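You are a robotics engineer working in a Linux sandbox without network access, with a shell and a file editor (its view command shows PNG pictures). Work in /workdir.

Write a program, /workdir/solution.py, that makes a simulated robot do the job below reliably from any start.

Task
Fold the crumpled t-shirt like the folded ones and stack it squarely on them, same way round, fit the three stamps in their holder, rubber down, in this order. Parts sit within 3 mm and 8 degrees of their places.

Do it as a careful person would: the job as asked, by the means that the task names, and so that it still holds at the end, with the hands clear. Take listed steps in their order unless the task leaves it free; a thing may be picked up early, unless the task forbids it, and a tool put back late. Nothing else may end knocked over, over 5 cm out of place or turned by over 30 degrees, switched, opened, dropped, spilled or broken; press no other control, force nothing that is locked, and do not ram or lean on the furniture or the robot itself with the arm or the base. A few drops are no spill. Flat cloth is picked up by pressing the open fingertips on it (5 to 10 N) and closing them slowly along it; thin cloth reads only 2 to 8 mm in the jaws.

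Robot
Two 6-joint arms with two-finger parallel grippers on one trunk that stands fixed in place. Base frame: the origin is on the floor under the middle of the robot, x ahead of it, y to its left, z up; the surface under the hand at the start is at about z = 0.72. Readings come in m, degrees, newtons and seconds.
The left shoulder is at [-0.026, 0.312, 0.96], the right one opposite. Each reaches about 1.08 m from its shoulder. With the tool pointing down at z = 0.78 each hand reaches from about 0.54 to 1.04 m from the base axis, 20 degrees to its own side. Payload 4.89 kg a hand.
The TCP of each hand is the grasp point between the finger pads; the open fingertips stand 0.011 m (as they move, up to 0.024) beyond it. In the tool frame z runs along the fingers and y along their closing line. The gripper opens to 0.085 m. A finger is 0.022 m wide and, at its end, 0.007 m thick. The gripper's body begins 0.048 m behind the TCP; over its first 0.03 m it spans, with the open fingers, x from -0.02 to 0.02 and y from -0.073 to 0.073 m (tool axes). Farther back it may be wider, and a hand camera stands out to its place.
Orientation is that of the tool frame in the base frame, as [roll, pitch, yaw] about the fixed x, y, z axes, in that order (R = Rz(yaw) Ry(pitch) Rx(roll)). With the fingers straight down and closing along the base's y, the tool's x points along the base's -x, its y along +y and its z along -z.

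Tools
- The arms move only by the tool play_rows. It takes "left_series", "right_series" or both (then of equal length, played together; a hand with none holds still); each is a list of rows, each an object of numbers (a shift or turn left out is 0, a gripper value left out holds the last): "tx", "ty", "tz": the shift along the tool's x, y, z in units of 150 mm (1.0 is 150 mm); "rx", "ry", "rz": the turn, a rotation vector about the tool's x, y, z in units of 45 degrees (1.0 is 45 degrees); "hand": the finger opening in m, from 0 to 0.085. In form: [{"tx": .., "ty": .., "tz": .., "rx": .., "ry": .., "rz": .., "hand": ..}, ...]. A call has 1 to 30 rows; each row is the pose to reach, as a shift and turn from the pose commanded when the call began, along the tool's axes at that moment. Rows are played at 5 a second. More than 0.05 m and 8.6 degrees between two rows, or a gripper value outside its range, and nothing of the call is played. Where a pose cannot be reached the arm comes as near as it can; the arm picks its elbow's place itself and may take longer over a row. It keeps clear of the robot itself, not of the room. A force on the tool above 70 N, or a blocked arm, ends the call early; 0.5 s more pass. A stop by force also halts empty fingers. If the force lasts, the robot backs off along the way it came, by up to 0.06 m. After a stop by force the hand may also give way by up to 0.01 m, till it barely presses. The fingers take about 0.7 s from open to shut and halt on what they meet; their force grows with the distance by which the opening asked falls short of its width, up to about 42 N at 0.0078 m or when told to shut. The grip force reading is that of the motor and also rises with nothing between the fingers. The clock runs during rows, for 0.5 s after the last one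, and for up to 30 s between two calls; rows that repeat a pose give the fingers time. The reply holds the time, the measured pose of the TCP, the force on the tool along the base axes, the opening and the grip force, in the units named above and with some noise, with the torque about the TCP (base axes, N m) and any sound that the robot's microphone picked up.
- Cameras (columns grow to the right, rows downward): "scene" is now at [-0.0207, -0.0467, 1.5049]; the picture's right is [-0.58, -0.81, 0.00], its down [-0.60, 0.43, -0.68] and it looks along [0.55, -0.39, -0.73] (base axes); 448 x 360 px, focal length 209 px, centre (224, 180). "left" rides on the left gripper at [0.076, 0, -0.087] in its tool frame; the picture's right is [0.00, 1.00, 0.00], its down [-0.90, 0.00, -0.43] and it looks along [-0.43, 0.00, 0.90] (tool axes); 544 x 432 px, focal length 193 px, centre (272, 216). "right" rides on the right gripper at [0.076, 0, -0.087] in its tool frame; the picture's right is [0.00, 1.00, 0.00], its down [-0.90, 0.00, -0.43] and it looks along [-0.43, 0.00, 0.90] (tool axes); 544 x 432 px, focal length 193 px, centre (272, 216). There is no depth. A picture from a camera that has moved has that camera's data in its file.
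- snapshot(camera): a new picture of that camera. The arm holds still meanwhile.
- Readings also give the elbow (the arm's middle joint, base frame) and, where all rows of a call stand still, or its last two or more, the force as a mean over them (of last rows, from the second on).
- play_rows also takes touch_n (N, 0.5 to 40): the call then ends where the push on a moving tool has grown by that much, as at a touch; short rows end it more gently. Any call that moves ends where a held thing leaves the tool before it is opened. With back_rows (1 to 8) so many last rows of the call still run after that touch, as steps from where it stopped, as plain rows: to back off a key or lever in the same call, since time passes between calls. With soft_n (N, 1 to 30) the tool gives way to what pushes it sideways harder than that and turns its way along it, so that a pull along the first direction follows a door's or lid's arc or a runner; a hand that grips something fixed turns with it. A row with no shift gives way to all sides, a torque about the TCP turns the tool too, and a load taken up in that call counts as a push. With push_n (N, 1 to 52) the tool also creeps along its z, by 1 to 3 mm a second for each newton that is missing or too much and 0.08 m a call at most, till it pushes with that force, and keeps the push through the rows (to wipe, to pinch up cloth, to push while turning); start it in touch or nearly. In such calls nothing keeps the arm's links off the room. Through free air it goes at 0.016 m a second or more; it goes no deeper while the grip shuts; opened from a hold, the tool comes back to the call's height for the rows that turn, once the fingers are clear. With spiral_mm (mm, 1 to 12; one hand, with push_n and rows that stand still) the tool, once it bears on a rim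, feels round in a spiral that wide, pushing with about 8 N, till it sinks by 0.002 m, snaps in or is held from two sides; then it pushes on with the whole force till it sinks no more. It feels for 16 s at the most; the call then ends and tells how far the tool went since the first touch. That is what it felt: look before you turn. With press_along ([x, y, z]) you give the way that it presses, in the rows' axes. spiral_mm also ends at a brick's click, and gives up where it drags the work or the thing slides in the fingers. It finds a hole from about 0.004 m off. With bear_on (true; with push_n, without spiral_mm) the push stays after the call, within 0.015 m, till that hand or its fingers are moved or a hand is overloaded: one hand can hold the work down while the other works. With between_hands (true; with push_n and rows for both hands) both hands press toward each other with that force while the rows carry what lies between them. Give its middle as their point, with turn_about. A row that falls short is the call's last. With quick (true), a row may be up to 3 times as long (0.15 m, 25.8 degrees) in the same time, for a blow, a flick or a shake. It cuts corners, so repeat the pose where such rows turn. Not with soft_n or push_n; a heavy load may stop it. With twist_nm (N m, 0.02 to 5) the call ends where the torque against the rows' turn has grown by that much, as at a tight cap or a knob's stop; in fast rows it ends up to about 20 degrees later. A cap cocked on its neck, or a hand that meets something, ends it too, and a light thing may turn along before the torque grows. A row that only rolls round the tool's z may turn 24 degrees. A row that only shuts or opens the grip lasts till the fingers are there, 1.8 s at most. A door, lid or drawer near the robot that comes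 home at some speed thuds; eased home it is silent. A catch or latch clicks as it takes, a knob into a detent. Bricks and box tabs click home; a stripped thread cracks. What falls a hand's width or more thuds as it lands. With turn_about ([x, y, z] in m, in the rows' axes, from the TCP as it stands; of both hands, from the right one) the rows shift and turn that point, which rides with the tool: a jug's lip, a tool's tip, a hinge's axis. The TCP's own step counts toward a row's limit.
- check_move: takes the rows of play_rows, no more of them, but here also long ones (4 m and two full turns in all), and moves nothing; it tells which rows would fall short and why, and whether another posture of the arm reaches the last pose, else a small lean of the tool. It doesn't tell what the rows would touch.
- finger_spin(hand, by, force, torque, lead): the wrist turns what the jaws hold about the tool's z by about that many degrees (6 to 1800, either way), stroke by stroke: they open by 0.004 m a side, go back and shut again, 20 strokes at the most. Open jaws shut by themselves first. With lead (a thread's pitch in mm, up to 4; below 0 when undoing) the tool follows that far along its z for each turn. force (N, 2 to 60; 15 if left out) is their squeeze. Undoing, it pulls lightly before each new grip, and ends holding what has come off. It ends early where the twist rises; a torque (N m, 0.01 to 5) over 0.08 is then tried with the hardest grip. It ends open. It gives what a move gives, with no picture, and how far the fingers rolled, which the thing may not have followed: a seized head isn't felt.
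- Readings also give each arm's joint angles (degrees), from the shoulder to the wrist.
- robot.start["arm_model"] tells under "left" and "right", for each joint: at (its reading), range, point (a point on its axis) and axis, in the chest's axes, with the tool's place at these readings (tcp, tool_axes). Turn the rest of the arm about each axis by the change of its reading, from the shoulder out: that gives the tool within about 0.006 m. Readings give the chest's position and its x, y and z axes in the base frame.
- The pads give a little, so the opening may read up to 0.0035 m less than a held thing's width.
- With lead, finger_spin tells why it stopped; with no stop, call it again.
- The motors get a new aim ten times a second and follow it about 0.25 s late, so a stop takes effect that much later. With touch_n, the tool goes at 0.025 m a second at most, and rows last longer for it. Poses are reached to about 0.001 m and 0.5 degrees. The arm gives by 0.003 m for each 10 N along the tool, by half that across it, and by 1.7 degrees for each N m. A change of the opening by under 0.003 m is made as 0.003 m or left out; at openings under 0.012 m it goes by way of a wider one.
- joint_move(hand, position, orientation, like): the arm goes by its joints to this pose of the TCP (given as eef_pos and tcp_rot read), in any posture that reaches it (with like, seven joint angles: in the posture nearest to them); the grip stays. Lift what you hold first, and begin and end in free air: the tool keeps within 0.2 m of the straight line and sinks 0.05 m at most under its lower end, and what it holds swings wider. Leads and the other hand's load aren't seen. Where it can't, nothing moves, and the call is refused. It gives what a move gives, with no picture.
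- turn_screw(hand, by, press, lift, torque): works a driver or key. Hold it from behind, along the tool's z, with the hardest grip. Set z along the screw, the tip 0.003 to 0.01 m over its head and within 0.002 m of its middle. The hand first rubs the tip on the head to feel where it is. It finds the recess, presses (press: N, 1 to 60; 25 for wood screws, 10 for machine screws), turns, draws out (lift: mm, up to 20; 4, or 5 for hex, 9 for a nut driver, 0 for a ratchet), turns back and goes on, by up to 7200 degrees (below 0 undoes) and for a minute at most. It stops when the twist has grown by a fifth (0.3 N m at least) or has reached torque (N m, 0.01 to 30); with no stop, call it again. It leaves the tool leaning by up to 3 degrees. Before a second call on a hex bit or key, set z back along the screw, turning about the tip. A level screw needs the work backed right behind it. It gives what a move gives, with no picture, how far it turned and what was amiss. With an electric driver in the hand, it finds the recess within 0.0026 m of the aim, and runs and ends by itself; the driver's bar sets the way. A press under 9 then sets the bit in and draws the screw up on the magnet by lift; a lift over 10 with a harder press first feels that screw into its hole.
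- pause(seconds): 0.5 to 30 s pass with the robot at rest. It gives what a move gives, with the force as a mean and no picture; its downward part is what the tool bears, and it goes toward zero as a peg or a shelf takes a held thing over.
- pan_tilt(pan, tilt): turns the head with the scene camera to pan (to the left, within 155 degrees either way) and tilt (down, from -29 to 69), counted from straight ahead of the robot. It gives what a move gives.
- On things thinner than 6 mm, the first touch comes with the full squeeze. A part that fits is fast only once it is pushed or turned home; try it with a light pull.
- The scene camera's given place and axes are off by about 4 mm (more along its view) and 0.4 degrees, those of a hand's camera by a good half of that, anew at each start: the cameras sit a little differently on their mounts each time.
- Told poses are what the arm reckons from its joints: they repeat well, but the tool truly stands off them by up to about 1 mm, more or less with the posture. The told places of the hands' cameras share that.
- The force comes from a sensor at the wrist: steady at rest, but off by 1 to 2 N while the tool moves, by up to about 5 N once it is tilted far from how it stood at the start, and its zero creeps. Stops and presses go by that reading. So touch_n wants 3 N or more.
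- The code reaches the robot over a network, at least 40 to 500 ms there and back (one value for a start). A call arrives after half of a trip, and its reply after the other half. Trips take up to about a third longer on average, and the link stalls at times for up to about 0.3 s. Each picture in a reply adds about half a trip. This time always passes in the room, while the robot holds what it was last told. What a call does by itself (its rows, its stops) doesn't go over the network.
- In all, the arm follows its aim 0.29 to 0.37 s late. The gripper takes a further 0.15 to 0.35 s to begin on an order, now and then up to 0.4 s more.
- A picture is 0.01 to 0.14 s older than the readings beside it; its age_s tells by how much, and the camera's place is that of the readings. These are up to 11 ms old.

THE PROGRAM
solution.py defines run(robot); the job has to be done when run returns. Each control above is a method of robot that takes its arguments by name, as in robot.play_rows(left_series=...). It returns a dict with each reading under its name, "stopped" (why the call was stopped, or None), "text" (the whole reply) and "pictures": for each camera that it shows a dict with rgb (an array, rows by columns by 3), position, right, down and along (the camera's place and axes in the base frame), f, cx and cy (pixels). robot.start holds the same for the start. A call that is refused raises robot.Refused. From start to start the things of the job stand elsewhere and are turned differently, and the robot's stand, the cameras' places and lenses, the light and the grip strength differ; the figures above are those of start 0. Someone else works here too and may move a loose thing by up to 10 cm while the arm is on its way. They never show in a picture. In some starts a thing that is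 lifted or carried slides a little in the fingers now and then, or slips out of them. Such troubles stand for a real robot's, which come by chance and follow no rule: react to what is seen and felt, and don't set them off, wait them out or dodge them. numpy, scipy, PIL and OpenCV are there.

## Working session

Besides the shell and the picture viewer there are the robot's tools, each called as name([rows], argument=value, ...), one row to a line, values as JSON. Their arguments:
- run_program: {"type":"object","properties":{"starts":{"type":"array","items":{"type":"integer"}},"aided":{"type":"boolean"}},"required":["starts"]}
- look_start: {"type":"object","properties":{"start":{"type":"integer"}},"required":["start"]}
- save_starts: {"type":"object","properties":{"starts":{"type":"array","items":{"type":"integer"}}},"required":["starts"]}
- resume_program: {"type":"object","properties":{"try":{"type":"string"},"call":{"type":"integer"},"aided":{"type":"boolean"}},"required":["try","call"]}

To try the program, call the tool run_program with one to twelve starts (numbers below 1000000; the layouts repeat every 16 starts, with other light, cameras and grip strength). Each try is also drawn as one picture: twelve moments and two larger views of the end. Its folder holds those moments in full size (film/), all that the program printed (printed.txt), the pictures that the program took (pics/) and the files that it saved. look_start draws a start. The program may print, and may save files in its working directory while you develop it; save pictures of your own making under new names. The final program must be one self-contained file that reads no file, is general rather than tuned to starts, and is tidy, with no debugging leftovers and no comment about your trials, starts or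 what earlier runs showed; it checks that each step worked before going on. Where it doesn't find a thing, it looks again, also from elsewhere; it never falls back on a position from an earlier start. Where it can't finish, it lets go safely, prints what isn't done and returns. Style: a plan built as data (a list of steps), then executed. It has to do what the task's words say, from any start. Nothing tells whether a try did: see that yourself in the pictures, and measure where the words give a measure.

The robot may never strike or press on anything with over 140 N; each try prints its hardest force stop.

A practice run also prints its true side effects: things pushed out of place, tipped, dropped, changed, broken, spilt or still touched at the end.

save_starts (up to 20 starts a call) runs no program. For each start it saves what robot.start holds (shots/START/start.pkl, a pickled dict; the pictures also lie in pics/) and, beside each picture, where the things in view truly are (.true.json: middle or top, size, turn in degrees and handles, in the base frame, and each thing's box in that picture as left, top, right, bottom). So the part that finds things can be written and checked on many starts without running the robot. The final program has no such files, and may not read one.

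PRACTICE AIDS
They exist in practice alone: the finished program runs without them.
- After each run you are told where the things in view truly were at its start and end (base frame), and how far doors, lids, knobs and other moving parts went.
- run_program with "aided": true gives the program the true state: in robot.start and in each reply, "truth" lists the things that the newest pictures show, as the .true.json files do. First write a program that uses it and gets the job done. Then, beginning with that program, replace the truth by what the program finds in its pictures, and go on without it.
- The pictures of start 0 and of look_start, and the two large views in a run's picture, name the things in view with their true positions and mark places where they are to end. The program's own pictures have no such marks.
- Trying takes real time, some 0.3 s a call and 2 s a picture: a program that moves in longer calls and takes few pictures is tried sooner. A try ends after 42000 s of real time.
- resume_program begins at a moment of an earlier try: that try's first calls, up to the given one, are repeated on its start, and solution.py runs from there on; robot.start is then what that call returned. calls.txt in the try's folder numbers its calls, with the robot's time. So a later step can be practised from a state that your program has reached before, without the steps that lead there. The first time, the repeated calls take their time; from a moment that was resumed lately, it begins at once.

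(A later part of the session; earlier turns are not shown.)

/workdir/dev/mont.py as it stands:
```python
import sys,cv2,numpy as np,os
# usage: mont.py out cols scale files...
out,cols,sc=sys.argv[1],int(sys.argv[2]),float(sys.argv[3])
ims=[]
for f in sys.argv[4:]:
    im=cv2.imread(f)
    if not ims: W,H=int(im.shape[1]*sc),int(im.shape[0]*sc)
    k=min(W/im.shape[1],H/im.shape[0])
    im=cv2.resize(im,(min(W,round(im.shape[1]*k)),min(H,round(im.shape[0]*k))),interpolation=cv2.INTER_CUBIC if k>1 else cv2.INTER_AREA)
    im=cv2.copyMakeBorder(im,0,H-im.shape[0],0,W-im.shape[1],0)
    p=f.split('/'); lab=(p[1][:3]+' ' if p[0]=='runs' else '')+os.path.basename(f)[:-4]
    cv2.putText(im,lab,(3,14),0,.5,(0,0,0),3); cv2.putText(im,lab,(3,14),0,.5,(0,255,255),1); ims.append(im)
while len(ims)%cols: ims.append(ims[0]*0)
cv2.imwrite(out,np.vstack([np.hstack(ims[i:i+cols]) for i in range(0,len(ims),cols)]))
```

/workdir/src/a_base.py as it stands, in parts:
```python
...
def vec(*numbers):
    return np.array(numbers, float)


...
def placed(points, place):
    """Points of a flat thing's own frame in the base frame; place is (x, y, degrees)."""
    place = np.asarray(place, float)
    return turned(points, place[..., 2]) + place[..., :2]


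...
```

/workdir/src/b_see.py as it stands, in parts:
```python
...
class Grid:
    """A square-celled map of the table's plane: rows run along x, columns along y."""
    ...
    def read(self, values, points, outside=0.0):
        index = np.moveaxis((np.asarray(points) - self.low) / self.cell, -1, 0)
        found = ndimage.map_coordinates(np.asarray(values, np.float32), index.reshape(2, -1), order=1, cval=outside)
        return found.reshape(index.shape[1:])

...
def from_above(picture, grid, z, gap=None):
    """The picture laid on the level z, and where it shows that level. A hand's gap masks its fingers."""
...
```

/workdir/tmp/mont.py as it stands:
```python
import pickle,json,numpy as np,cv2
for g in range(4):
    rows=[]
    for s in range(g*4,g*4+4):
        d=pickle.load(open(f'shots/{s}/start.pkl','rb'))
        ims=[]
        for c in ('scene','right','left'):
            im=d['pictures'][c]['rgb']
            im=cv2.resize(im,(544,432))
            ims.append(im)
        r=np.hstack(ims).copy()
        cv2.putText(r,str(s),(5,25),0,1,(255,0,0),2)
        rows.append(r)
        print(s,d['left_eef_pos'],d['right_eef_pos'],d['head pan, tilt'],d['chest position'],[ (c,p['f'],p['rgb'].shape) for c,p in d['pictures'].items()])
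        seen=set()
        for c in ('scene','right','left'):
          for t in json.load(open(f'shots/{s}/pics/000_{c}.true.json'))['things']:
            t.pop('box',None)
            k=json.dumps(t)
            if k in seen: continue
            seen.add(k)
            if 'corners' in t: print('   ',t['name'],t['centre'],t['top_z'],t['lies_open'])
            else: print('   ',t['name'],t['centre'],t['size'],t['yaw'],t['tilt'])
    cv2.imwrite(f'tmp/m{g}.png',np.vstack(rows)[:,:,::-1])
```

run_program(starts=[0,1,3,4,5,6,8,9,10,11,13,14], aided=true)

```text
start 0: the program ran to its end; ended at 26 s after 20 calls; force stops 0; side effects: none; picture: runs/009_start0/film.png
truly, at the start (base frame, m): blue t-shirt middle [0.462, -0.886, 0.755], its own corners (two of the hem, then the upper outer ends) [[0.417, -0.899, 0.723], [0.459, -0.899, 0.721], [0.518, -0.95, 0.721], [0.425, -0.788, 0.721]], the middle of its top edge [0.512, -0.863, 0.726], 20% lying open; square stamp middle [0.444, -0.35, 0.736], turned 171.0 degrees; round stamp middle [0.57, -0.093, 0.736], turned -84.0 degrees; oblong stamp middle [0.559, -0.271, 0.736], turned -21.0 degrees; folded blue t-shirt middle [0.376, -0.15, 0.751], turned -89.0 degrees; folded blue t-shirt middle [0.387, -0.157, 0.73], turned -91.0 degrees
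truly, at the end (base frame, m): blue t-shirt middle [0.462, -0.886, 0.755], its own corners (two of the hem, then the upper outer ends) [[0.417, -0.899, 0.723], [0.459, -0.899, 0.721], [0.518, -0.95, 0.721], [0.425, -0.788, 0.721]], the middle of its top edge [0.512, -0.863, 0.726], 20% lying open; square stamp middle [0.444, -0.35, 0.736], turned 171.0 degrees; round stamp middle [0.57, -0.093, 0.736], turned -84.0 degrees; oblong stamp middle [0.559, -0.271, 0.736], turned -21.0 degrees; folded blue t-shirt middle [0.376, -0.15, 0.751], turned -89.0 degrees; folded blue t-shirt middle [0.387, -0.157, 0.73], turned -91.0 degrees

start 1: the program ran to its end; ended at 24 s after 22 calls; force stops 0; side effects: none; picture: runs/009_start1/film.png
truly, at the start (base frame, m): blue t-shirt middle [0.362, -0.058, 0.755], its own corners (two of the hem, then the upper outer ends) [[0.321, -0.079, 0.723], [0.362, -0.072, 0.721], [0.43, -0.11, 0.721], [0.308, 0.031, 0.721]], the middle of its top edge [0.407, -0.027, 0.727], 21% lying open; square stamp middle [0.479, 0.431, 0.736], turned 176.0 degrees; round stamp middle [0.515, 0.659, 0.736], turned -97.0 degrees; oblong stamp middle [0.515, 0.524, 0.736], turned 156.0 degrees; folded blue t-shirt middle [0.333, 0.603, 0.751], turned -89.0 degrees; folded blue t-shirt middle [0.344, 0.596, 0.73], turned -91.0 degrees; gift crate leaflet middle [0.641, -0.33, 0.853], turned 90.0 degrees; short divider middle [0.83, -0.175, 0.751], turned 180.0 degrees
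truly, at the end (base frame, m): blue t-shirt middle [0.362, -0.058, 0.755], its own corners (two of the hem, then the upper outer ends) [[0.321, -0.079, 0.723], [0.362, -0.072, 0.721], [0.43, -0.11, 0.721], [0.308, 0.031, 0.721]], the middle of its top edge [0.407, -0.027, 0.727], 21% lying open; square stamp middle [0.479, 0.431, 0.736], turned 176.0 degrees; round stamp middle [0.515, 0.659, 0.736], turned -97.0 degrees; oblong stamp middle [0.515, 0.524, 0.736], turned 156.0 degrees; folded blue t-shirt middle [0.333, 0.603, 0.751], turned -89.0 degrees; folded blue t-shirt middle [0.344, 0.596, 0.73], turned -91.0 degrees; gift crate middle [0.935, 0.49, 0.741], turned 90.0 degrees

start 3: the program ran to its end; ended at 27 s after 20 calls; force stops 0; side effects: none; picture: runs/009_start3/film.png
truly, at the start (base frame, m): blue t-shirt middle [0.429, -0.774, 0.755], its own corners (two of the hem, then the upper outer ends) [[0.385, -0.789, 0.723], [0.427, -0.787, 0.721], [0.488, -0.835, 0.721], [0.388, -0.678, 0.721]], the middle of its top edge [0.478, -0.749, 0.727], 21% lying open; square stamp middle [0.573, -0.381, 0.736], turned 99.0 degrees; round stamp middle [0.568, -0.068, 0.736], turned -85.0 degrees; oblong stamp middle [0.571, -0.22, 0.736], turned 106.0 degrees; folded blue t-shirt middle [0.383, -0.147, 0.751], turned -89.0 degrees; folded blue t-shirt middle [0.394, -0.154, 0.73], turned -91.0 degrees
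truly, at the end (base frame, m): blue t-shirt middle [0.429, -0.774, 0.755], its own corners (two of the hem, then the upper outer ends) [[0.385, -0.789, 0.723], [0.427, -0.787, 0.721], [0.488, -0.835, 0.721], [0.388, -0.678, 0.721]], the middle of its top edge [0.478, -0.749, 0.727], 21% lying open; square stamp middle [0.573, -0.381, 0.736], turned 99.0 degrees; round stamp middle [0.568, -0.068, 0.736], turned -85.0 degrees; oblong stamp middle [0.571, -0.22, 0.736], turned 106.0 degrees; folded blue t-shirt middle [0.394, -0.154, 0.73], turned -91.0 degrees; folded blue t-shirt middle [0.383, -0.147, 0.751], turned -89.0 degrees; gift crate middle [0.985, -0.26, 0.741], turned 90.0 degrees

start 4: the program ran to its end; ended at 25 s after 20 calls; force stops 0; side effects: none; picture: runs/009_start4/film.png
truly, at the start (base frame, m): blue t-shirt middle [0.363, -0.822, 0.755], its own corners (two of the hem, then the upper outer ends) [[0.317, -0.821, 0.723], [0.356, -0.833, 0.721], [0.398, -0.9, 0.721], [0.357, -0.718, 0.721]], the middle of its top edge [0.417, -0.815, 0.726], 21% lying open; square stamp middle [0.486, -0.327, 0.736], turned 167.0 degrees; round stamp middle [0.578, -0.001, 0.736], turned 61.0 degrees; oblong stamp middle [0.574, -0.116, 0.736], turned 7.0 degrees; folded blue t-shirt middle [0.385, -0.129, 0.751], turned -84.0 degrees; folded blue t-shirt middle [0.399, -0.132, 0.73], turned -87.0 degrees
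truly, at the end (base frame, m): square stamp middle [0.486, -0.327, 0.736], turned 167.0 degrees; round stamp middle [0.578, -0.001, 0.736], turned 61.0 degrees; oblong stamp middle [0.574, -0.116, 0.736], turned 7.0 degrees; folded blue t-shirt middle [0.385, -0.129, 0.751], turned -84.0 degrees; folded blue t-shirt middle [0.399, -0.132, 0.73], turned -87.0 degrees

start 5: the program ran to its end; ended at 21 s after 20 calls; force stops 0; side effects: none; picture: runs/009_start5/film.png
truly, at the start (base frame, m): blue t-shirt middle [0.376, -0.895, 0.755], its own corners (two of the hem, then the upper outer ends) [[0.33, -0.886, 0.723], [0.367, -0.905, 0.721], [0.397, -0.978, 0.721], [0.388, -0.792, 0.721]], the middle of its top edge [0.431, -0.898, 0.726], 20% lying open; square stamp middle [0.674, -0.326, 0.736], turned 61.0 degrees; round stamp middle [0.574, -0.062, 0.736], turned -96.0 degrees; oblong stamp middle [0.574, -0.209, 0.736], turned 69.0 degrees; folded blue t-shirt middle [0.383, -0.147, 0.751], turned -89.0 degrees; folded blue t-shirt middle [0.394, -0.154, 0.73], turned -91.0 degrees
truly, at the end (base frame, m): blue t-shirt middle [0.376, -0.895, 0.755], its own corners (two of the hem, then the upper outer ends) [[0.33, -0.886, 0.723], [0.367, -0.905, 0.721], [0.397, -0.978, 0.721], [0.388, -0.792, 0.721]], the middle of its top edge [0.431, -0.898, 0.726], 20% lying open; square stamp middle [0.674, -0.326, 0.736], turned 61.0 degrees; round stamp middle [0.574, -0.062, 0.736], turned -96.0 degrees; oblong stamp middle [0.574, -0.209, 0.736], turned 69.0 degrees; gift crate middle [0.985, -0.26, 0.741], turned 90.0 degrees; folded blue t-shirt middle [0.394, -0.154, 0.73], turned -91.0 degrees; folded blue t-shirt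 middle [0.383, -0.147, 0.751], turned -89.0 degrees

start 6: the program ran to its end; ended at 6 s after 8 calls; force stops 0; side effects: none; picture: runs/009_start6/film.png
truly, at the start (base frame, m): blue t-shirt middle [0.852, -0.318, 0.755], its own corners (two of the hem, then the upper outer ends) [[0.816, -0.346, 0.723], [0.854, -0.331, 0.721], [0.928, -0.357, 0.721], [0.783, -0.24, 0.721]], the middle of its top edge [0.891, -0.279, 0.726], 21% lying open; square stamp middle [0.684, 0.273, 0.736], turned -48.0 degrees; round stamp middle [0.445, 0.363, 0.736], turned -51.0 degrees; oblong stamp middle [0.535, 0.168, 0.736], turned -61.0 degrees
truly, at the end (base frame, m): blue t-shirt middle [0.852, -0.318, 0.755], its own corners (two of the hem, then the upper outer ends) [[0.816, -0.346, 0.723], [0.854, -0.331, 0.721], [0.928, -0.357, 0.721], [0.783, -0.24, 0.721]], the middle of its top edge [0.891, -0.279, 0.726], 21% lying open; square stamp middle [0.684, 0.273, 0.736], turned -48.0 degrees; round stamp middle [0.445, 0.363, 0.736], turned -51.0 degrees; oblong stamp middle [0.535, 0.168, 0.736], turned -61.0 degrees

start 8: the program ran to its end; ended at 23 s after 22 calls; force stops 0; side effects: none; picture: runs/009_start8/film.png
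truly, at the start (base frame, m): blue t-shirt middle [0.392, -0.117, 0.755], its own corners (two of the hem, then the upper outer ends) [[0.348, -0.132, 0.723], [0.39, -0.13, 0.721], [0.451, -0.178, 0.721], [0.351, -0.021, 0.721]], the middle of its top edge [0.441, -0.092, 0.727], 21% lying open; square stamp middle [0.592, 0.339, 0.736], turned -30.0 degrees; round stamp middle [0.564, 0.628, 0.736], turned -96.0 degrees; oblong stamp middle [0.552, 0.505, 0.736], turned -2.0 degrees; folded blue t-shirt middle [0.378, 0.56, 0.751], turned -87.0 degrees; folded blue t-shirt middle [0.39, 0.553, 0.73], turned -90.0 degrees
truly, at the end (base frame, m): blue t-shirt middle [0.392, -0.117, 0.755], its own corners (two of the hem, then the upper outer ends) [[0.348, -0.132, 0.723], [0.39, -0.13, 0.721], [0.451, -0.178, 0.721], [0.351, -0.021, 0.721]], the middle of its top edge [0.441, -0.092, 0.727], 21% lying open; square stamp middle [0.592, 0.339, 0.736], turned -30.0 degrees; round stamp middle [0.564, 0.628, 0.736], turned -96.0 degrees; oblong stamp middle [0.552, 0.505, 0.736], turned -2.0 degrees; folded blue t-shirt middle [0.39, 0.553, 0.73], turned -90.0 degrees; folded blue t-shirt middle [0.378, 0.56, 0.751], turned -87.0 degrees; gift crate middle [0.985, 0.44, 0.741], turned 90.0 degrees

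start 9: the program ran to its end; ended at 25 s after 22 calls; force stops 0; side effects: none; picture: runs/009_start9/film.png
truly, at the start (base frame, m): blue t-shirt middle [0.364, -0.062, 0.755], its own corners (two of the hem, then the upper outer ends) [[0.318, -0.063, 0.723], [0.358, -0.074, 0.721], [0.402, -0.139, 0.721], [0.355, 0.042, 0.721]], the middle of its top edge [0.418, -0.053, 0.726], 21% lying open; square stamp middle [0.424, 0.517, 0.736], turned -64.0 degrees; round stamp middle [0.523, 0.738, 0.736], turned -113.0 degrees; oblong stamp middle [0.55, 0.418, 0.736], turned 35.0 degrees; folded blue t-shirt middle [0.333, 0.703, 0.751], turned -89.0 degrees; gift crate leaflet middle [0.641, -0.23, 0.853], turned 90.0 degrees
truly, at the end (base frame, m): blue t-shirt middle [0.364, -0.062, 0.755], its own corners (two of the hem, then the upper outer ends) [[0.318, -0.063, 0.723], [0.358, -0.074, 0.721], [0.402, -0.139, 0.721], [0.355, 0.042, 0.721]], the middle of its top edge [0.418, -0.053, 0.726], 21% lying open; square stamp middle [0.424, 0.517, 0.736], turned -64.0 degrees; round stamp middle [0.523, 0.738, 0.736], turned -113.0 degrees; oblong stamp middle [0.55, 0.418, 0.736], turned 35.0 degrees; folded blue t-shirt middle [0.333, 0.703, 0.751], turned -89.0 degrees; folded blue t-shirt middle [0.344, 0.696, 0.73], turned -91.0 degrees

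start 10: the program ran to its end; ended at 30 s after 22 calls; force stops 0; side effects: none; picture: runs/009_start10/film.png
truly, at the start (base frame, m): blue t-shirt middle [0.344, -0.027, 0.755], its own corners (two of the hem, then the upper outer ends) [[0.298, -0.021, 0.723], [0.336, -0.037, 0.721], [0.371, -0.108, 0.721], [0.35, 0.078, 0.721]], the middle of its top edge [0.399, -0.026, 0.726], 21% lying open; square stamp middle [0.608, 0.462, 0.736], turned 132.0 degrees; round stamp middle [0.467, 0.739, 0.736], turned -77.0 degrees; oblong stamp middle [0.465, 0.614, 0.736], turned -21.0 degrees; short divider middle [0.78, -0.125, 0.751], turned 180.0 degrees; gift crate leaflet middle [0.591, -0.28, 0.853], turned 90.0 degrees; short divider middle [0.78, -0.185, 0.751], turned 180.0 degrees; folded blue t-shirt middle [0.283, 0.653, 0.751], turned -89.0 degrees; red towel middle [0.874, 0.144, 0.745], its own corners [[0.903, 0.137, 0.724], [0.836, 0.209, 0.724], [0.862, 0.068, 0.759], [0.931, 0.014, 0.724]], 23% lying open; folded blue t-shirt middle [0.294, 0.646, 0.73], turned -91.0 degrees; greeting board middle [0.89, -0.155, 0.768], turned 90.0 degrees
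truly, at the end (base frame, m): blue t-shirt middle [0.344, -0.027, 0.755], its own corners (two of the hem, then the upper outer ends) [[0.298, -0.021, 0.723], [0.336, -0.037, 0.721], [0.371, -0.108, 0.721], [0.35, 0.078, 0.721]], the middle of its top edge [0.399, -0.026, 0.726], 21% lying open; square stamp middle [0.608, 0.462, 0.736], turned 132.0 degrees; oblong stamp middle [0.465, 0.614, 0.736], turned -21.0 degrees; gift crate middle [0.885, 0.54, 0.741], turned 90.0 degrees; red towel middle [0.874, 0.144, 0.745], its own corners [[0.903, 0.137, 0.724], [0.836, 0.209, 0.724], [0.862, 0.068, 0.759], [0.931, 0.014, 0.724]], 23% lying open; folded blue t-shirt middle [0.283, 0.653, 0.751], turned -89.0 degrees

start 11: the program ran to its end; ended at 31 s after 22 calls; force stops 0; side effects: none; picture: runs/009_start11/film.png
truly, at the start (base frame, m): blue t-shirt middle [0.424, -0.176, 0.755], its own corners (two of the hem, then the upper outer ends) [[0.379, -0.186, 0.723], [0.421, -0.189, 0.721], [0.477, -0.243, 0.721], [0.394, -0.076, 0.721]], the middle of its top edge [0.476, -0.156, 0.726], 21% lying open; square stamp middle [0.606, 0.388, 0.736], turned -104.0 degrees; round stamp middle [0.565, 0.624, 0.736], turned -83.0 degrees; oblong stamp middle [0.572, 0.698, 0.736], turned 159.0 degrees; folded blue t-shirt middle [0.38, 0.557, 0.751], turned -90.0 degrees; folded blue t-shirt middle [0.391, 0.549, 0.73], turned -92.0 degrees
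truly, at the end (base frame, m): blue t-shirt middle [0.424, -0.176, 0.755], its own corners (two of the hem, then the upper outer ends) [[0.379, -0.186, 0.723], [0.421, -0.189, 0.721], [0.477, -0.243, 0.721], [0.394, -0.076, 0.721]], the middle of its top edge [0.476, -0.156, 0.726], 21% lying open; square stamp middle [0.606, 0.388, 0.736], turned -104.0 degrees; round stamp middle [0.565, 0.624, 0.736], turned -83.0 degrees; oblong stamp middle [0.572, 0.698, 0.736], turned 159.0 degrees; folded blue t-shirt middle [0.391, 0.549, 0.73], turned -92.0 degrees; folded blue t-shirt middle [0.38, 0.557, 0.751], turned -90.0 degrees; gift crate middle [0.985, 0.44, 0.741], turned 90.0 degrees

start 13: the program ran to its end; ended at 29 s after 22 calls; force stops 0; side effects: none; picture: runs/009_start13/film.png
truly, at the start (base frame, m): blue t-shirt middle [0.355, -0.019, 0.755], its own corners (two of the hem, then the upper outer ends) [[0.311, -0.006, 0.723], [0.346, -0.028, 0.721], [0.369, -0.103, 0.721], [0.377, 0.083, 0.721]], the middle of its top edge [0.41, -0.026, 0.727], 21% lying open; square stamp middle [0.584, 0.48, 0.736], turned -152.0 degrees; round stamp middle [0.522, 0.744, 0.736], turned -80.0 degrees; oblong stamp middle [0.47, 0.445, 0.736], turned -130.0 degrees; folded blue t-shirt middle [0.333, 0.703, 0.751], turned -89.0 degrees; gift crate leaflet middle [0.641, -0.23, 0.853], turned 90.0 degrees; short divider middle [0.83, -0.075, 0.751], turned 180.0 degrees; short divider middle [0.83, -0.135, 0.751], turned 180.0 degrees
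truly, at the end (base frame, m): blue t-shirt middle [0.355, -0.019, 0.755], its own corners (two of the hem, then the upper outer ends) [[0.311, -0.006, 0.723], [0.346, -0.028, 0.721], [0.369, -0.103, 0.721], [0.377, 0.083, 0.721]], the middle of its top edge [0.41, -0.026, 0.727], 21% lying open; square stamp middle [0.584, 0.48, 0.736], turned -152.0 degrees; round stamp middle [0.522, 0.744, 0.736], turned -80.0 degrees; oblong stamp middle [0.47, 0.445, 0.736], turned -130.0 degrees; gift crate middle [0.935, 0.59, 0.741], turned 90.0 degrees; folded blue t-shirt middle [0.344, 0.696, 0.73], turned -91.0 degrees; folded blue t-shirt middle [0.333, 0.703, 0.751], turned -89.0 degrees; red towel middle [0.924, 0.194, 0.745], its own corners [[0.953, 0.187, 0.724], [0.886, 0.259, 0.724], [0.912, 0.118, 0.759], [0.981, 0.064, 0.724]], 23% lying open

start 14: the program ran to its end; ended at 23 s after 22 calls; force stops 0; side effects: none; picture: runs/009_start14/film.png
truly, at the start (base frame, m): blue t-shirt middle [0.41, -0.075, 0.755], its own corners (two of the hem, then the upper outer ends) [[0.364, -0.077, 0.723], [0.404, -0.087, 0.721], [0.45, -0.151, 0.721], [0.398, 0.028, 0.721]], the middle of its top edge [0.464, -0.065, 0.726], 21% lying open; square stamp middle [0.532, 0.336, 0.736], turned -26.0 degrees; round stamp middle [0.512, 0.667, 0.736], turned -88.0 degrees; oblong stamp middle [0.52, 0.607, 0.736], turned 100.0 degrees; folded blue t-shirt middle [0.33, 0.577, 0.751], turned -86.0 degrees; folded blue t-shirt middle [0.344, 0.572, 0.73], turned -89.0 degrees; gift crate leaflet middle [0.641, -0.33, 0.853], turned 90.0 degrees
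truly, at the end (base frame, m): blue t-shirt middle [0.41, -0.075, 0.755], its own corners (two of the hem, then the upper outer ends) [[0.364, -0.077, 0.723], [0.404, -0.087, 0.721], [0.45, -0.151, 0.721], [0.398, 0.028, 0.721]], the middle of its top edge [0.464, -0.065, 0.726], 21% lying open; square stamp middle [0.532, 0.336, 0.736], turned -26.0 degrees; round stamp middle [0.512, 0.667, 0.736], turned -88.0 degrees; oblong stamp middle [0.52, 0.607, 0.736], turned 100.0 degrees; folded blue t-shirt middle [0.344, 0.572, 0.73], turned -89.0 degrees; folded blue t-shirt middle [0.33, 0.577, 0.751], turned -86.0 degrees; gift crate middle [0.935, 0.49, 0.741], turned 90.0 degrees; red towel middle [0.924, 0.094, 0.745], its own corners [[0.953, 0.087, 0.724], [0.886, 0.159, 0.724], [0.912, 0.018, 0.759], [0.981, -0.036, 0.724]], 23% lying open
```

```bash
cd /workdir && cat runs/009_start6/log.txt | tail -5; python3 dev/mont.py tmp/a.png 4 0.9 runs/009_start13/s*.png
```

```text
  File "solution.py", line 554, in run
    t=spy.true['folded blue t-shirt']; pile=vec(*t['centre'][:2],t['yaw']+90); h='left' if pile[1]>.1 else 'right'
      ~~~~~~~~^^^^^^^^^^^^^^^^^^^^^^^
KeyError: 'folded blue t-shirt'
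```

View /workdir/tmp/a.png

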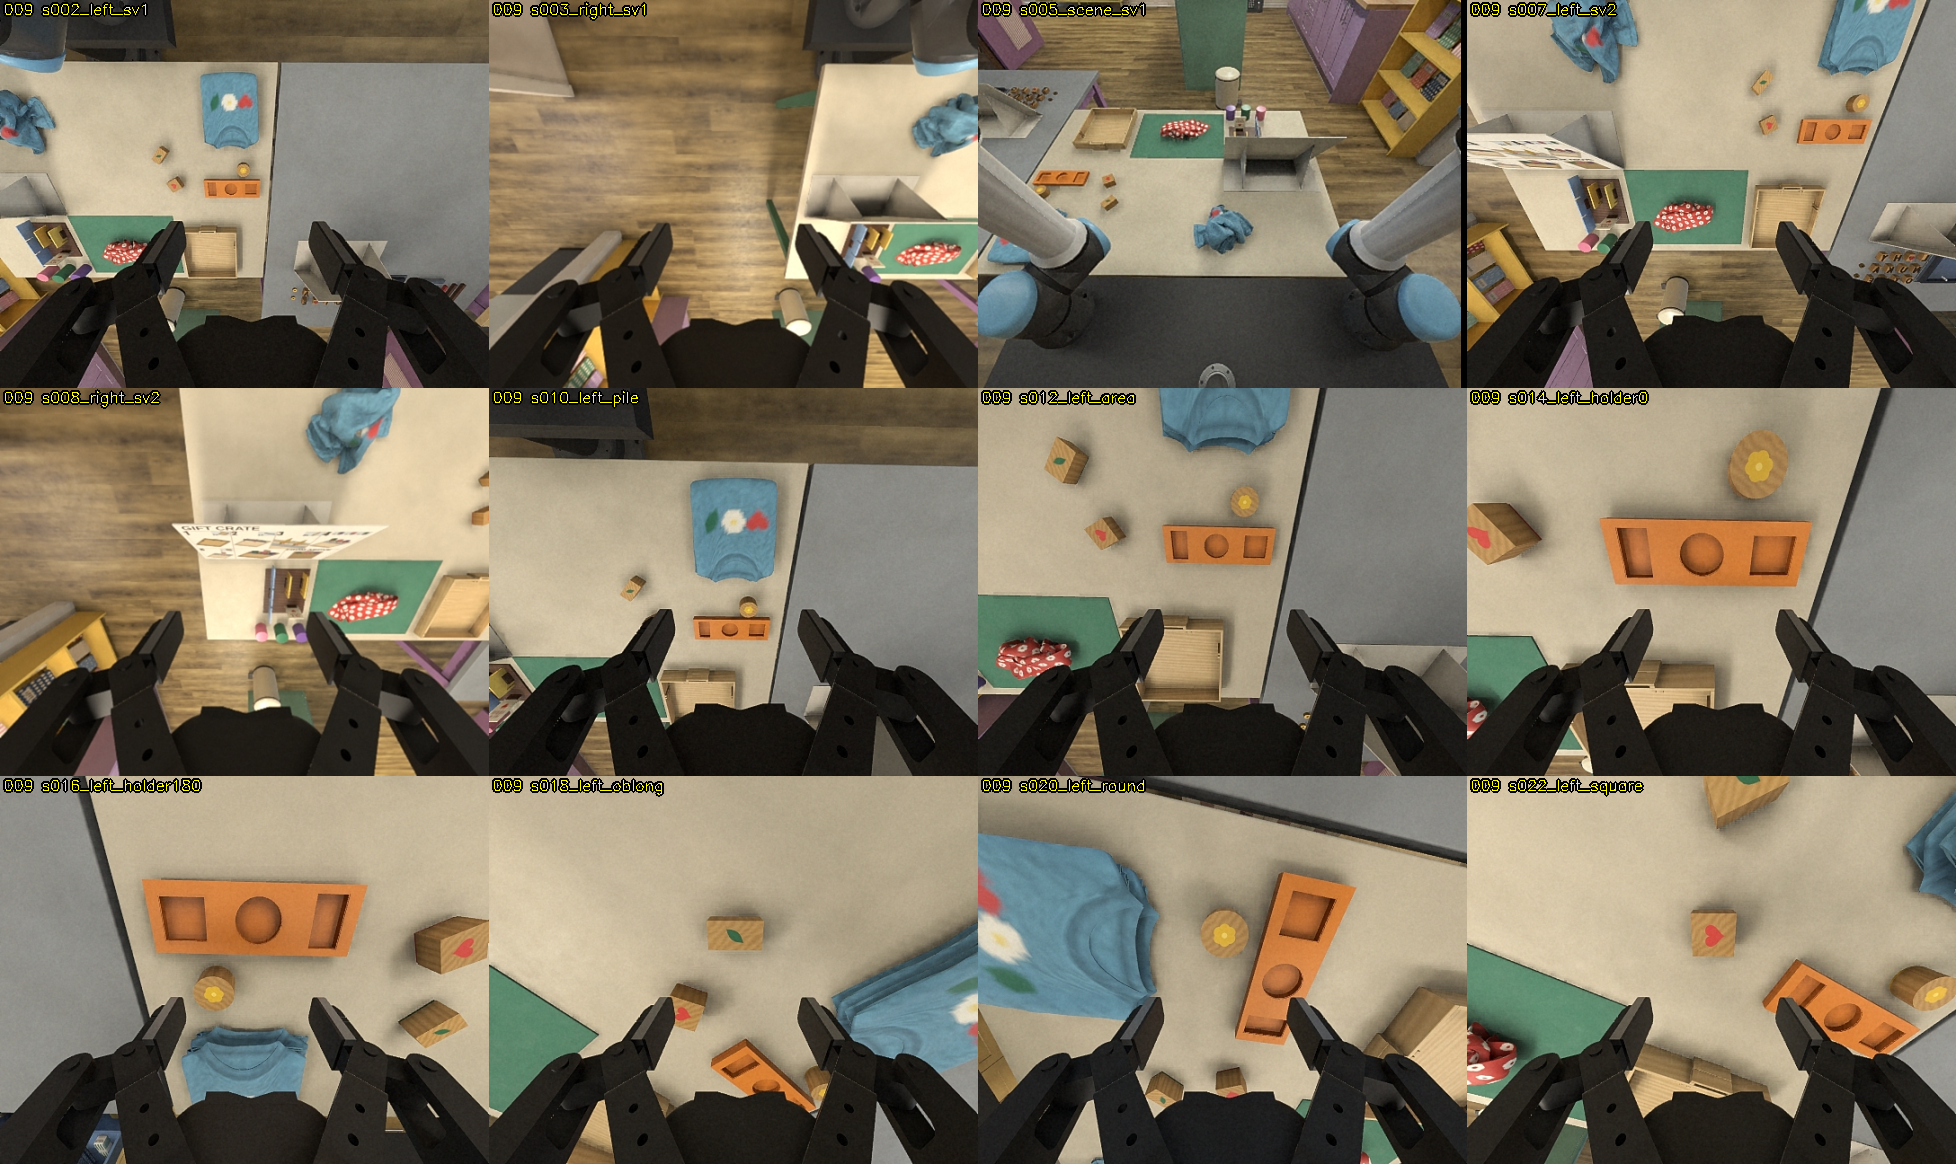

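```bash
cd /workdir && cat > dev/lib.py <<'E'
import glob,json,sys,pickle,os,time
for f in sorted(glob.glob('/workdir/src/*.py')): exec(compile(open(f).read(),f,'exec'))
np.set_printoptions(precision=4,suppress=True,linewidth=200)
def load(f):
    p={k:np.array(v) if isinstance(v,list) else v for k,v in json.load(open(f[:-4]+'.json')).items()}; p['rgb']=cv2.imread(f)[:,:,::-1].copy(); return p
def shot(run,s,pat): return sorted(glob.glob(f'/workdir/runs/{run:03d}_start{s}/s*{pat}*.png'))
def truth(f): return json.load(open(os.path.dirname(f)+'/true'+os.path.basename(f)[1:4]+'.json'))
def up(im,k=1): 
    im=np.ascontiguousarray(np.clip(im,0,255).astype('u1')[::-1,::-1])
    if im.ndim==2: im=np.dstack([im]*3)
    return cv2.resize(im,None,fx=k,fy=k,interpolation=cv2.INTER_NEAREST if k>=1 else cv2.INTER_AREA)
def px(g,p,k=1):
    n=np.array(g.points.shape[:2]); i=(n-.5-(np.asarray(p)-g.low)/g.cell)*k
    return np.round(i[...,::-1]).astype(int)
def dots(im,g,pts,col,k=1,r=1):
    for q in px(g,np.reshape(pts,(-1,2)),k): cv2.circle(im,(int(q[0]),int(q[1])),r,col,-1)
def label(im,t,y=14): cv2.putText(im,t,(3,y),0,.45,(0,0,0),3); cv2.putText(im,t,(3,y),0,.45,(255,255,0),1); return im
def save(ims,cols,out='/workdir/tmp/a.png'):
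    H=max(i.shape[0] for i in ims); W=max(i.shape[1] for i in ims)
    ims=[cv2.copyMakeBorder(i,0,H-i.shape[0],0,W-i.shape[1],0) for i in ims]
    while len(ims)%cols: ims.append(ims[0]*0)
    cv2.imwrite(out,np.vstack([np.hstack(ims[i:i+cols]) for i in range(0,len(ims),cols)])[:,:,::-1])
E
cat > tmp/v1.py <<'E'
exec(open('/workdir/dev/lib.py').read())
g=Grid((0,-1.3),(1.2,1.3),.007); ims=[]
for s in (0,5,6,8,10,14):
    for f in shot(9,s,'_sv'):
        p=load(f); rgb,seen=from_above(p,g,.72,None if 'scene' in f else .085)
        ims.append(label(up(rgb*seen[...,None]),f'{s} '+f[-14:-4]))
save(ims,5)
E
python3 tmp/v1.py
```

```text
(no output)
```

View /workdir/tmp/a.png

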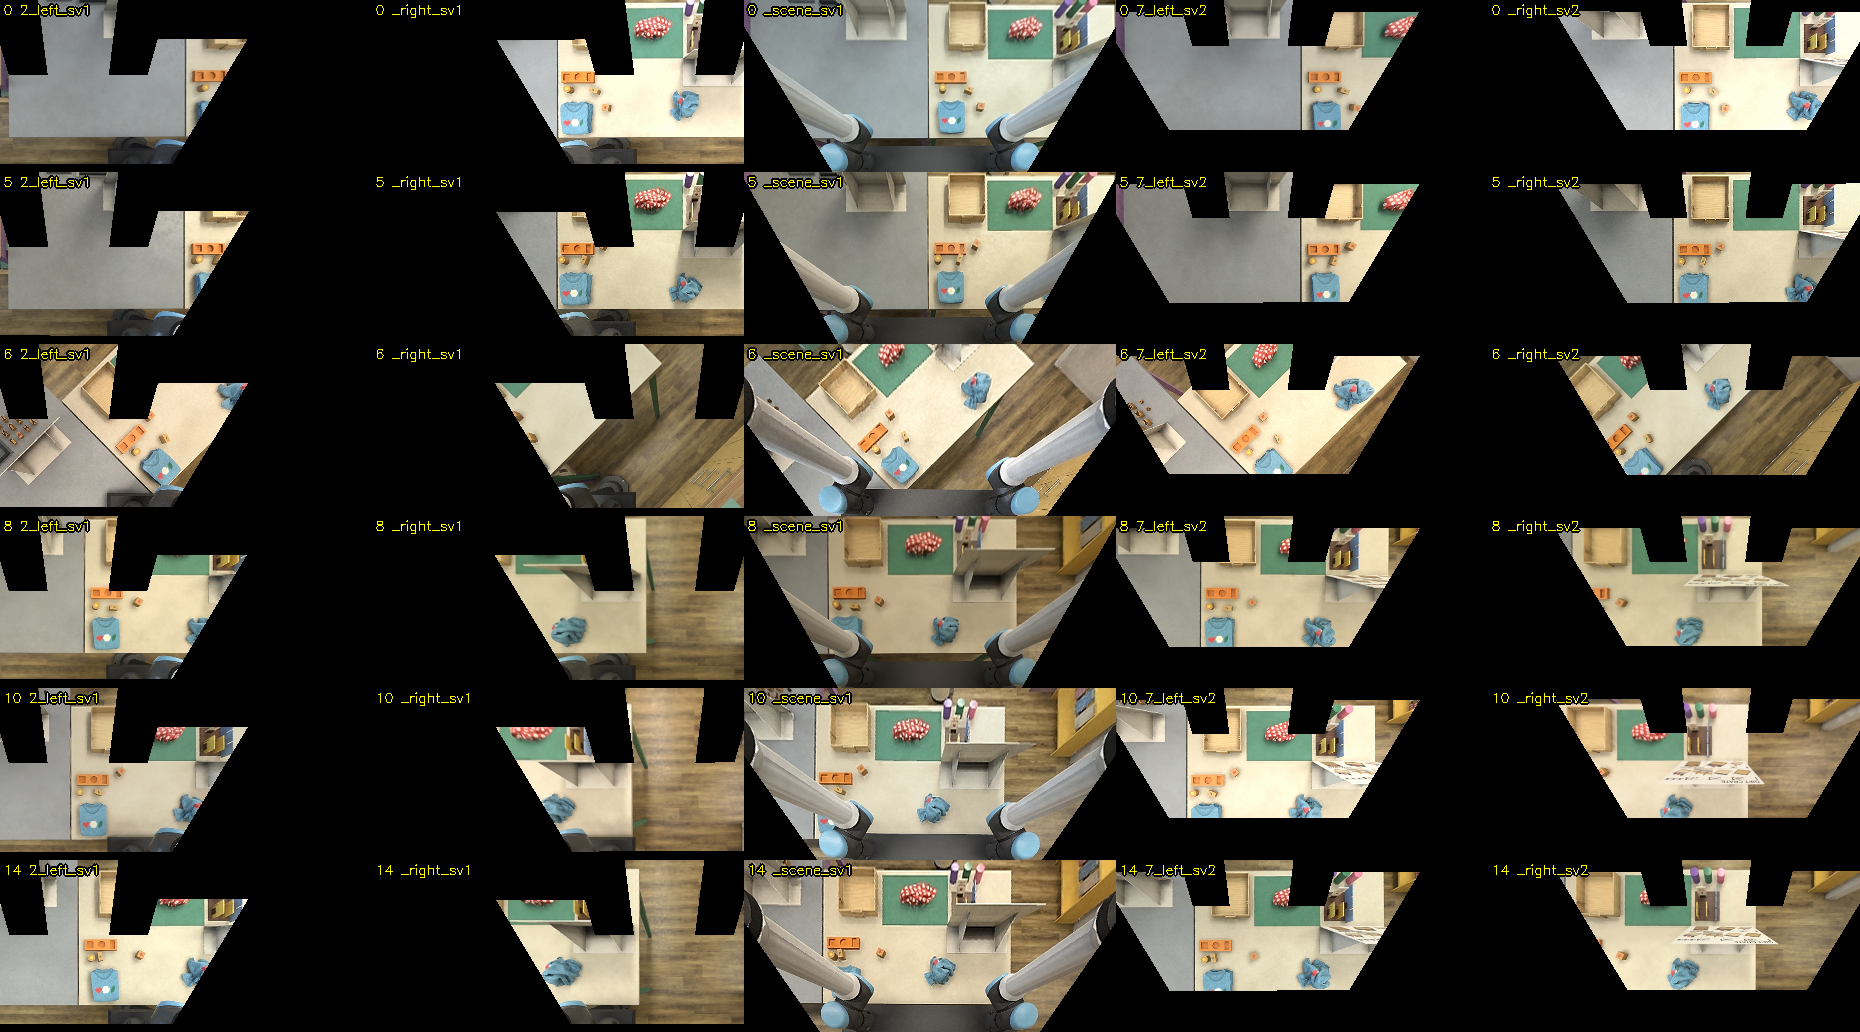

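```bash
cd /workdir && cat > tmp/v1.py <<'E'
exec(open('/workdir/dev/lib.py').read())
ims=[]
for tag,half,cell in (('heap',.16,.001),('wedge',.32,.002)):
  for s in (1,2,9,12,13,14):
    f=shot(7,s,tag)[0]; p=load(f); o=p['own'][:,:2]; c=(o.min(0)+o.max(0))/2
    g=Grid(c-half,c+half-1e-6,cell); rgb,seen=from_above(p,g,.724,.085); im=up(rgb)
    for k,col in zip(o,[(255,0,0),(255,128,0),(255,255,0),(0,255,0),(255,0,255)]): dots(im,g,k,col,r=2)
    ims.append(label(im,f'{s} {tag}'))
save(ims,6)
E
python3 tmp/v1.py; grep -h "snap right wedge" runs/007*/log.txt | cut -c1-200
```

```text
10 snap right wedge [[0.362, 0.064, 0.722], [0.279, -0.201, 0.722], [0.388, -0.171, 0.721], [0.377, 0.25, 0.772]] [0.378, 0.035, 0.722] 0.41 0.786
10 snap right wedge [[0.415, 0.073, 0.729], [0.283, -0.129, 0.722], [0.44, -0.123, 0.721], [0.426, 0.3, 0.774]] [0.412, 0.106, 0.735] 0.45 0.79
10 snap right wedge [[0.375, 0.112, 0.728], [0.289, -0.024, 0.722], [0.374, -0.087, 0.721], [0.38, 0.351, 0.774]] [0.373, 0.136, 0.738] 0.36 0.789
10 snap right wedge [[0.383, 0.082, 0.722], [0.258, -0.173, 0.722], [0.393, -0.173, 0.721], [0.38, 0.25, 0.773]] [0.408, 0.033, 0.722] 0.4 0.787
10 snap right wedge [[0.431, 0.073, 0.724], [0.315, -0.112, 0.722], [0.423, -0.129, 0.721], [0.428, 0.3, 0.774]] [0.456, 0.083, 0.722] 0.39 0.788
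10 snap right wedge [[0.384, 0.171, 0.722], [0.346, -0.049, 0.722], [0.342, -0.1, 0.728], [0.392, 0.358, 0.763]] [0.427, 0.134, 0.722] 0.38 0.788
```

View /workdir/tmp/a.png

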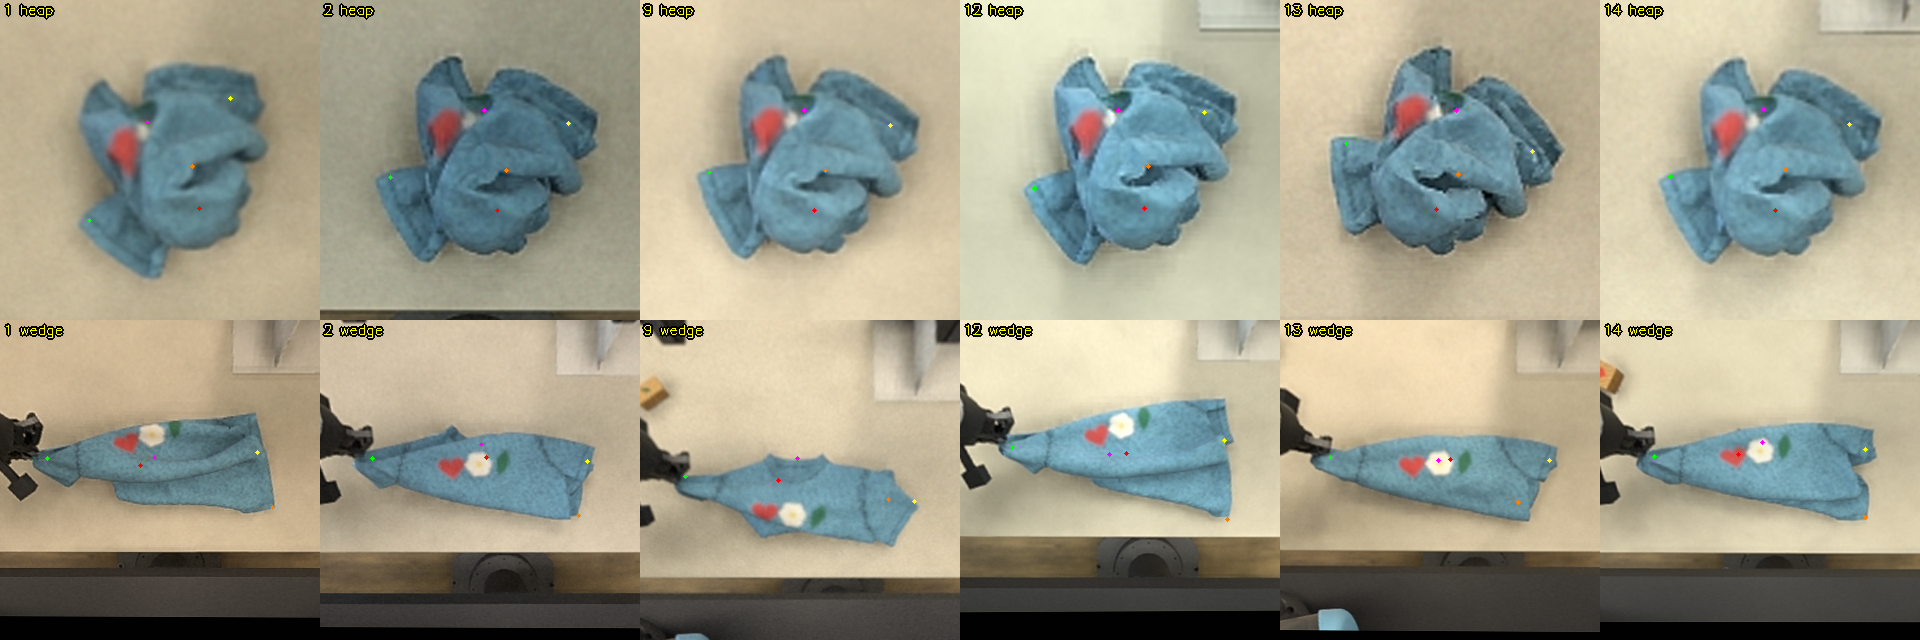

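```bash
cd /workdir && cat > tmp/v1.py <<'E'
exec(open('/workdir/dev/lib.py').read())
ims=[]
for s in (13,9,1):
  for f in shot(9,s,'holder')+shot(9,s,'pile'):
    p=load(f); t=truth(f)['folded blue t-shirt']; pile=vec(*t['centre'][:2],t['yaw']+90)
    if 'pile' in f: c=pile[:2]; g=Grid(c-.15,c+.15-1e-6,.0005); z=.762
    else: c=placed(vec(.26,0),pile); g=Grid(c-(.07,.15),c+(.07,.15)-vec(1e-6,1e-6),.0005); z=.735
    rgb,seen=from_above(p,g,z,.085); im=up(rgb)
    if 'pile' in f: dots(im,g,placed(np.array([(0,0),(.1145,.0945),(.1145,-.0945),(-.1145,.0945),(-.1145,-.0945)]),pile),(255,0,255),r=2)
    else: dots(im,g,g.points[::100,::100],(255,0,255))
    ims.append(label(im,f'{s} '+f[-14:-4]))
cols=[np.hstack([np.vstack([ims[3*i],ims[3*i+1],ims[3*i+2]]) for i in range(3)])]
save(cols,1)
E
python3 tmp/v1.py
```

```text
(no output)
```

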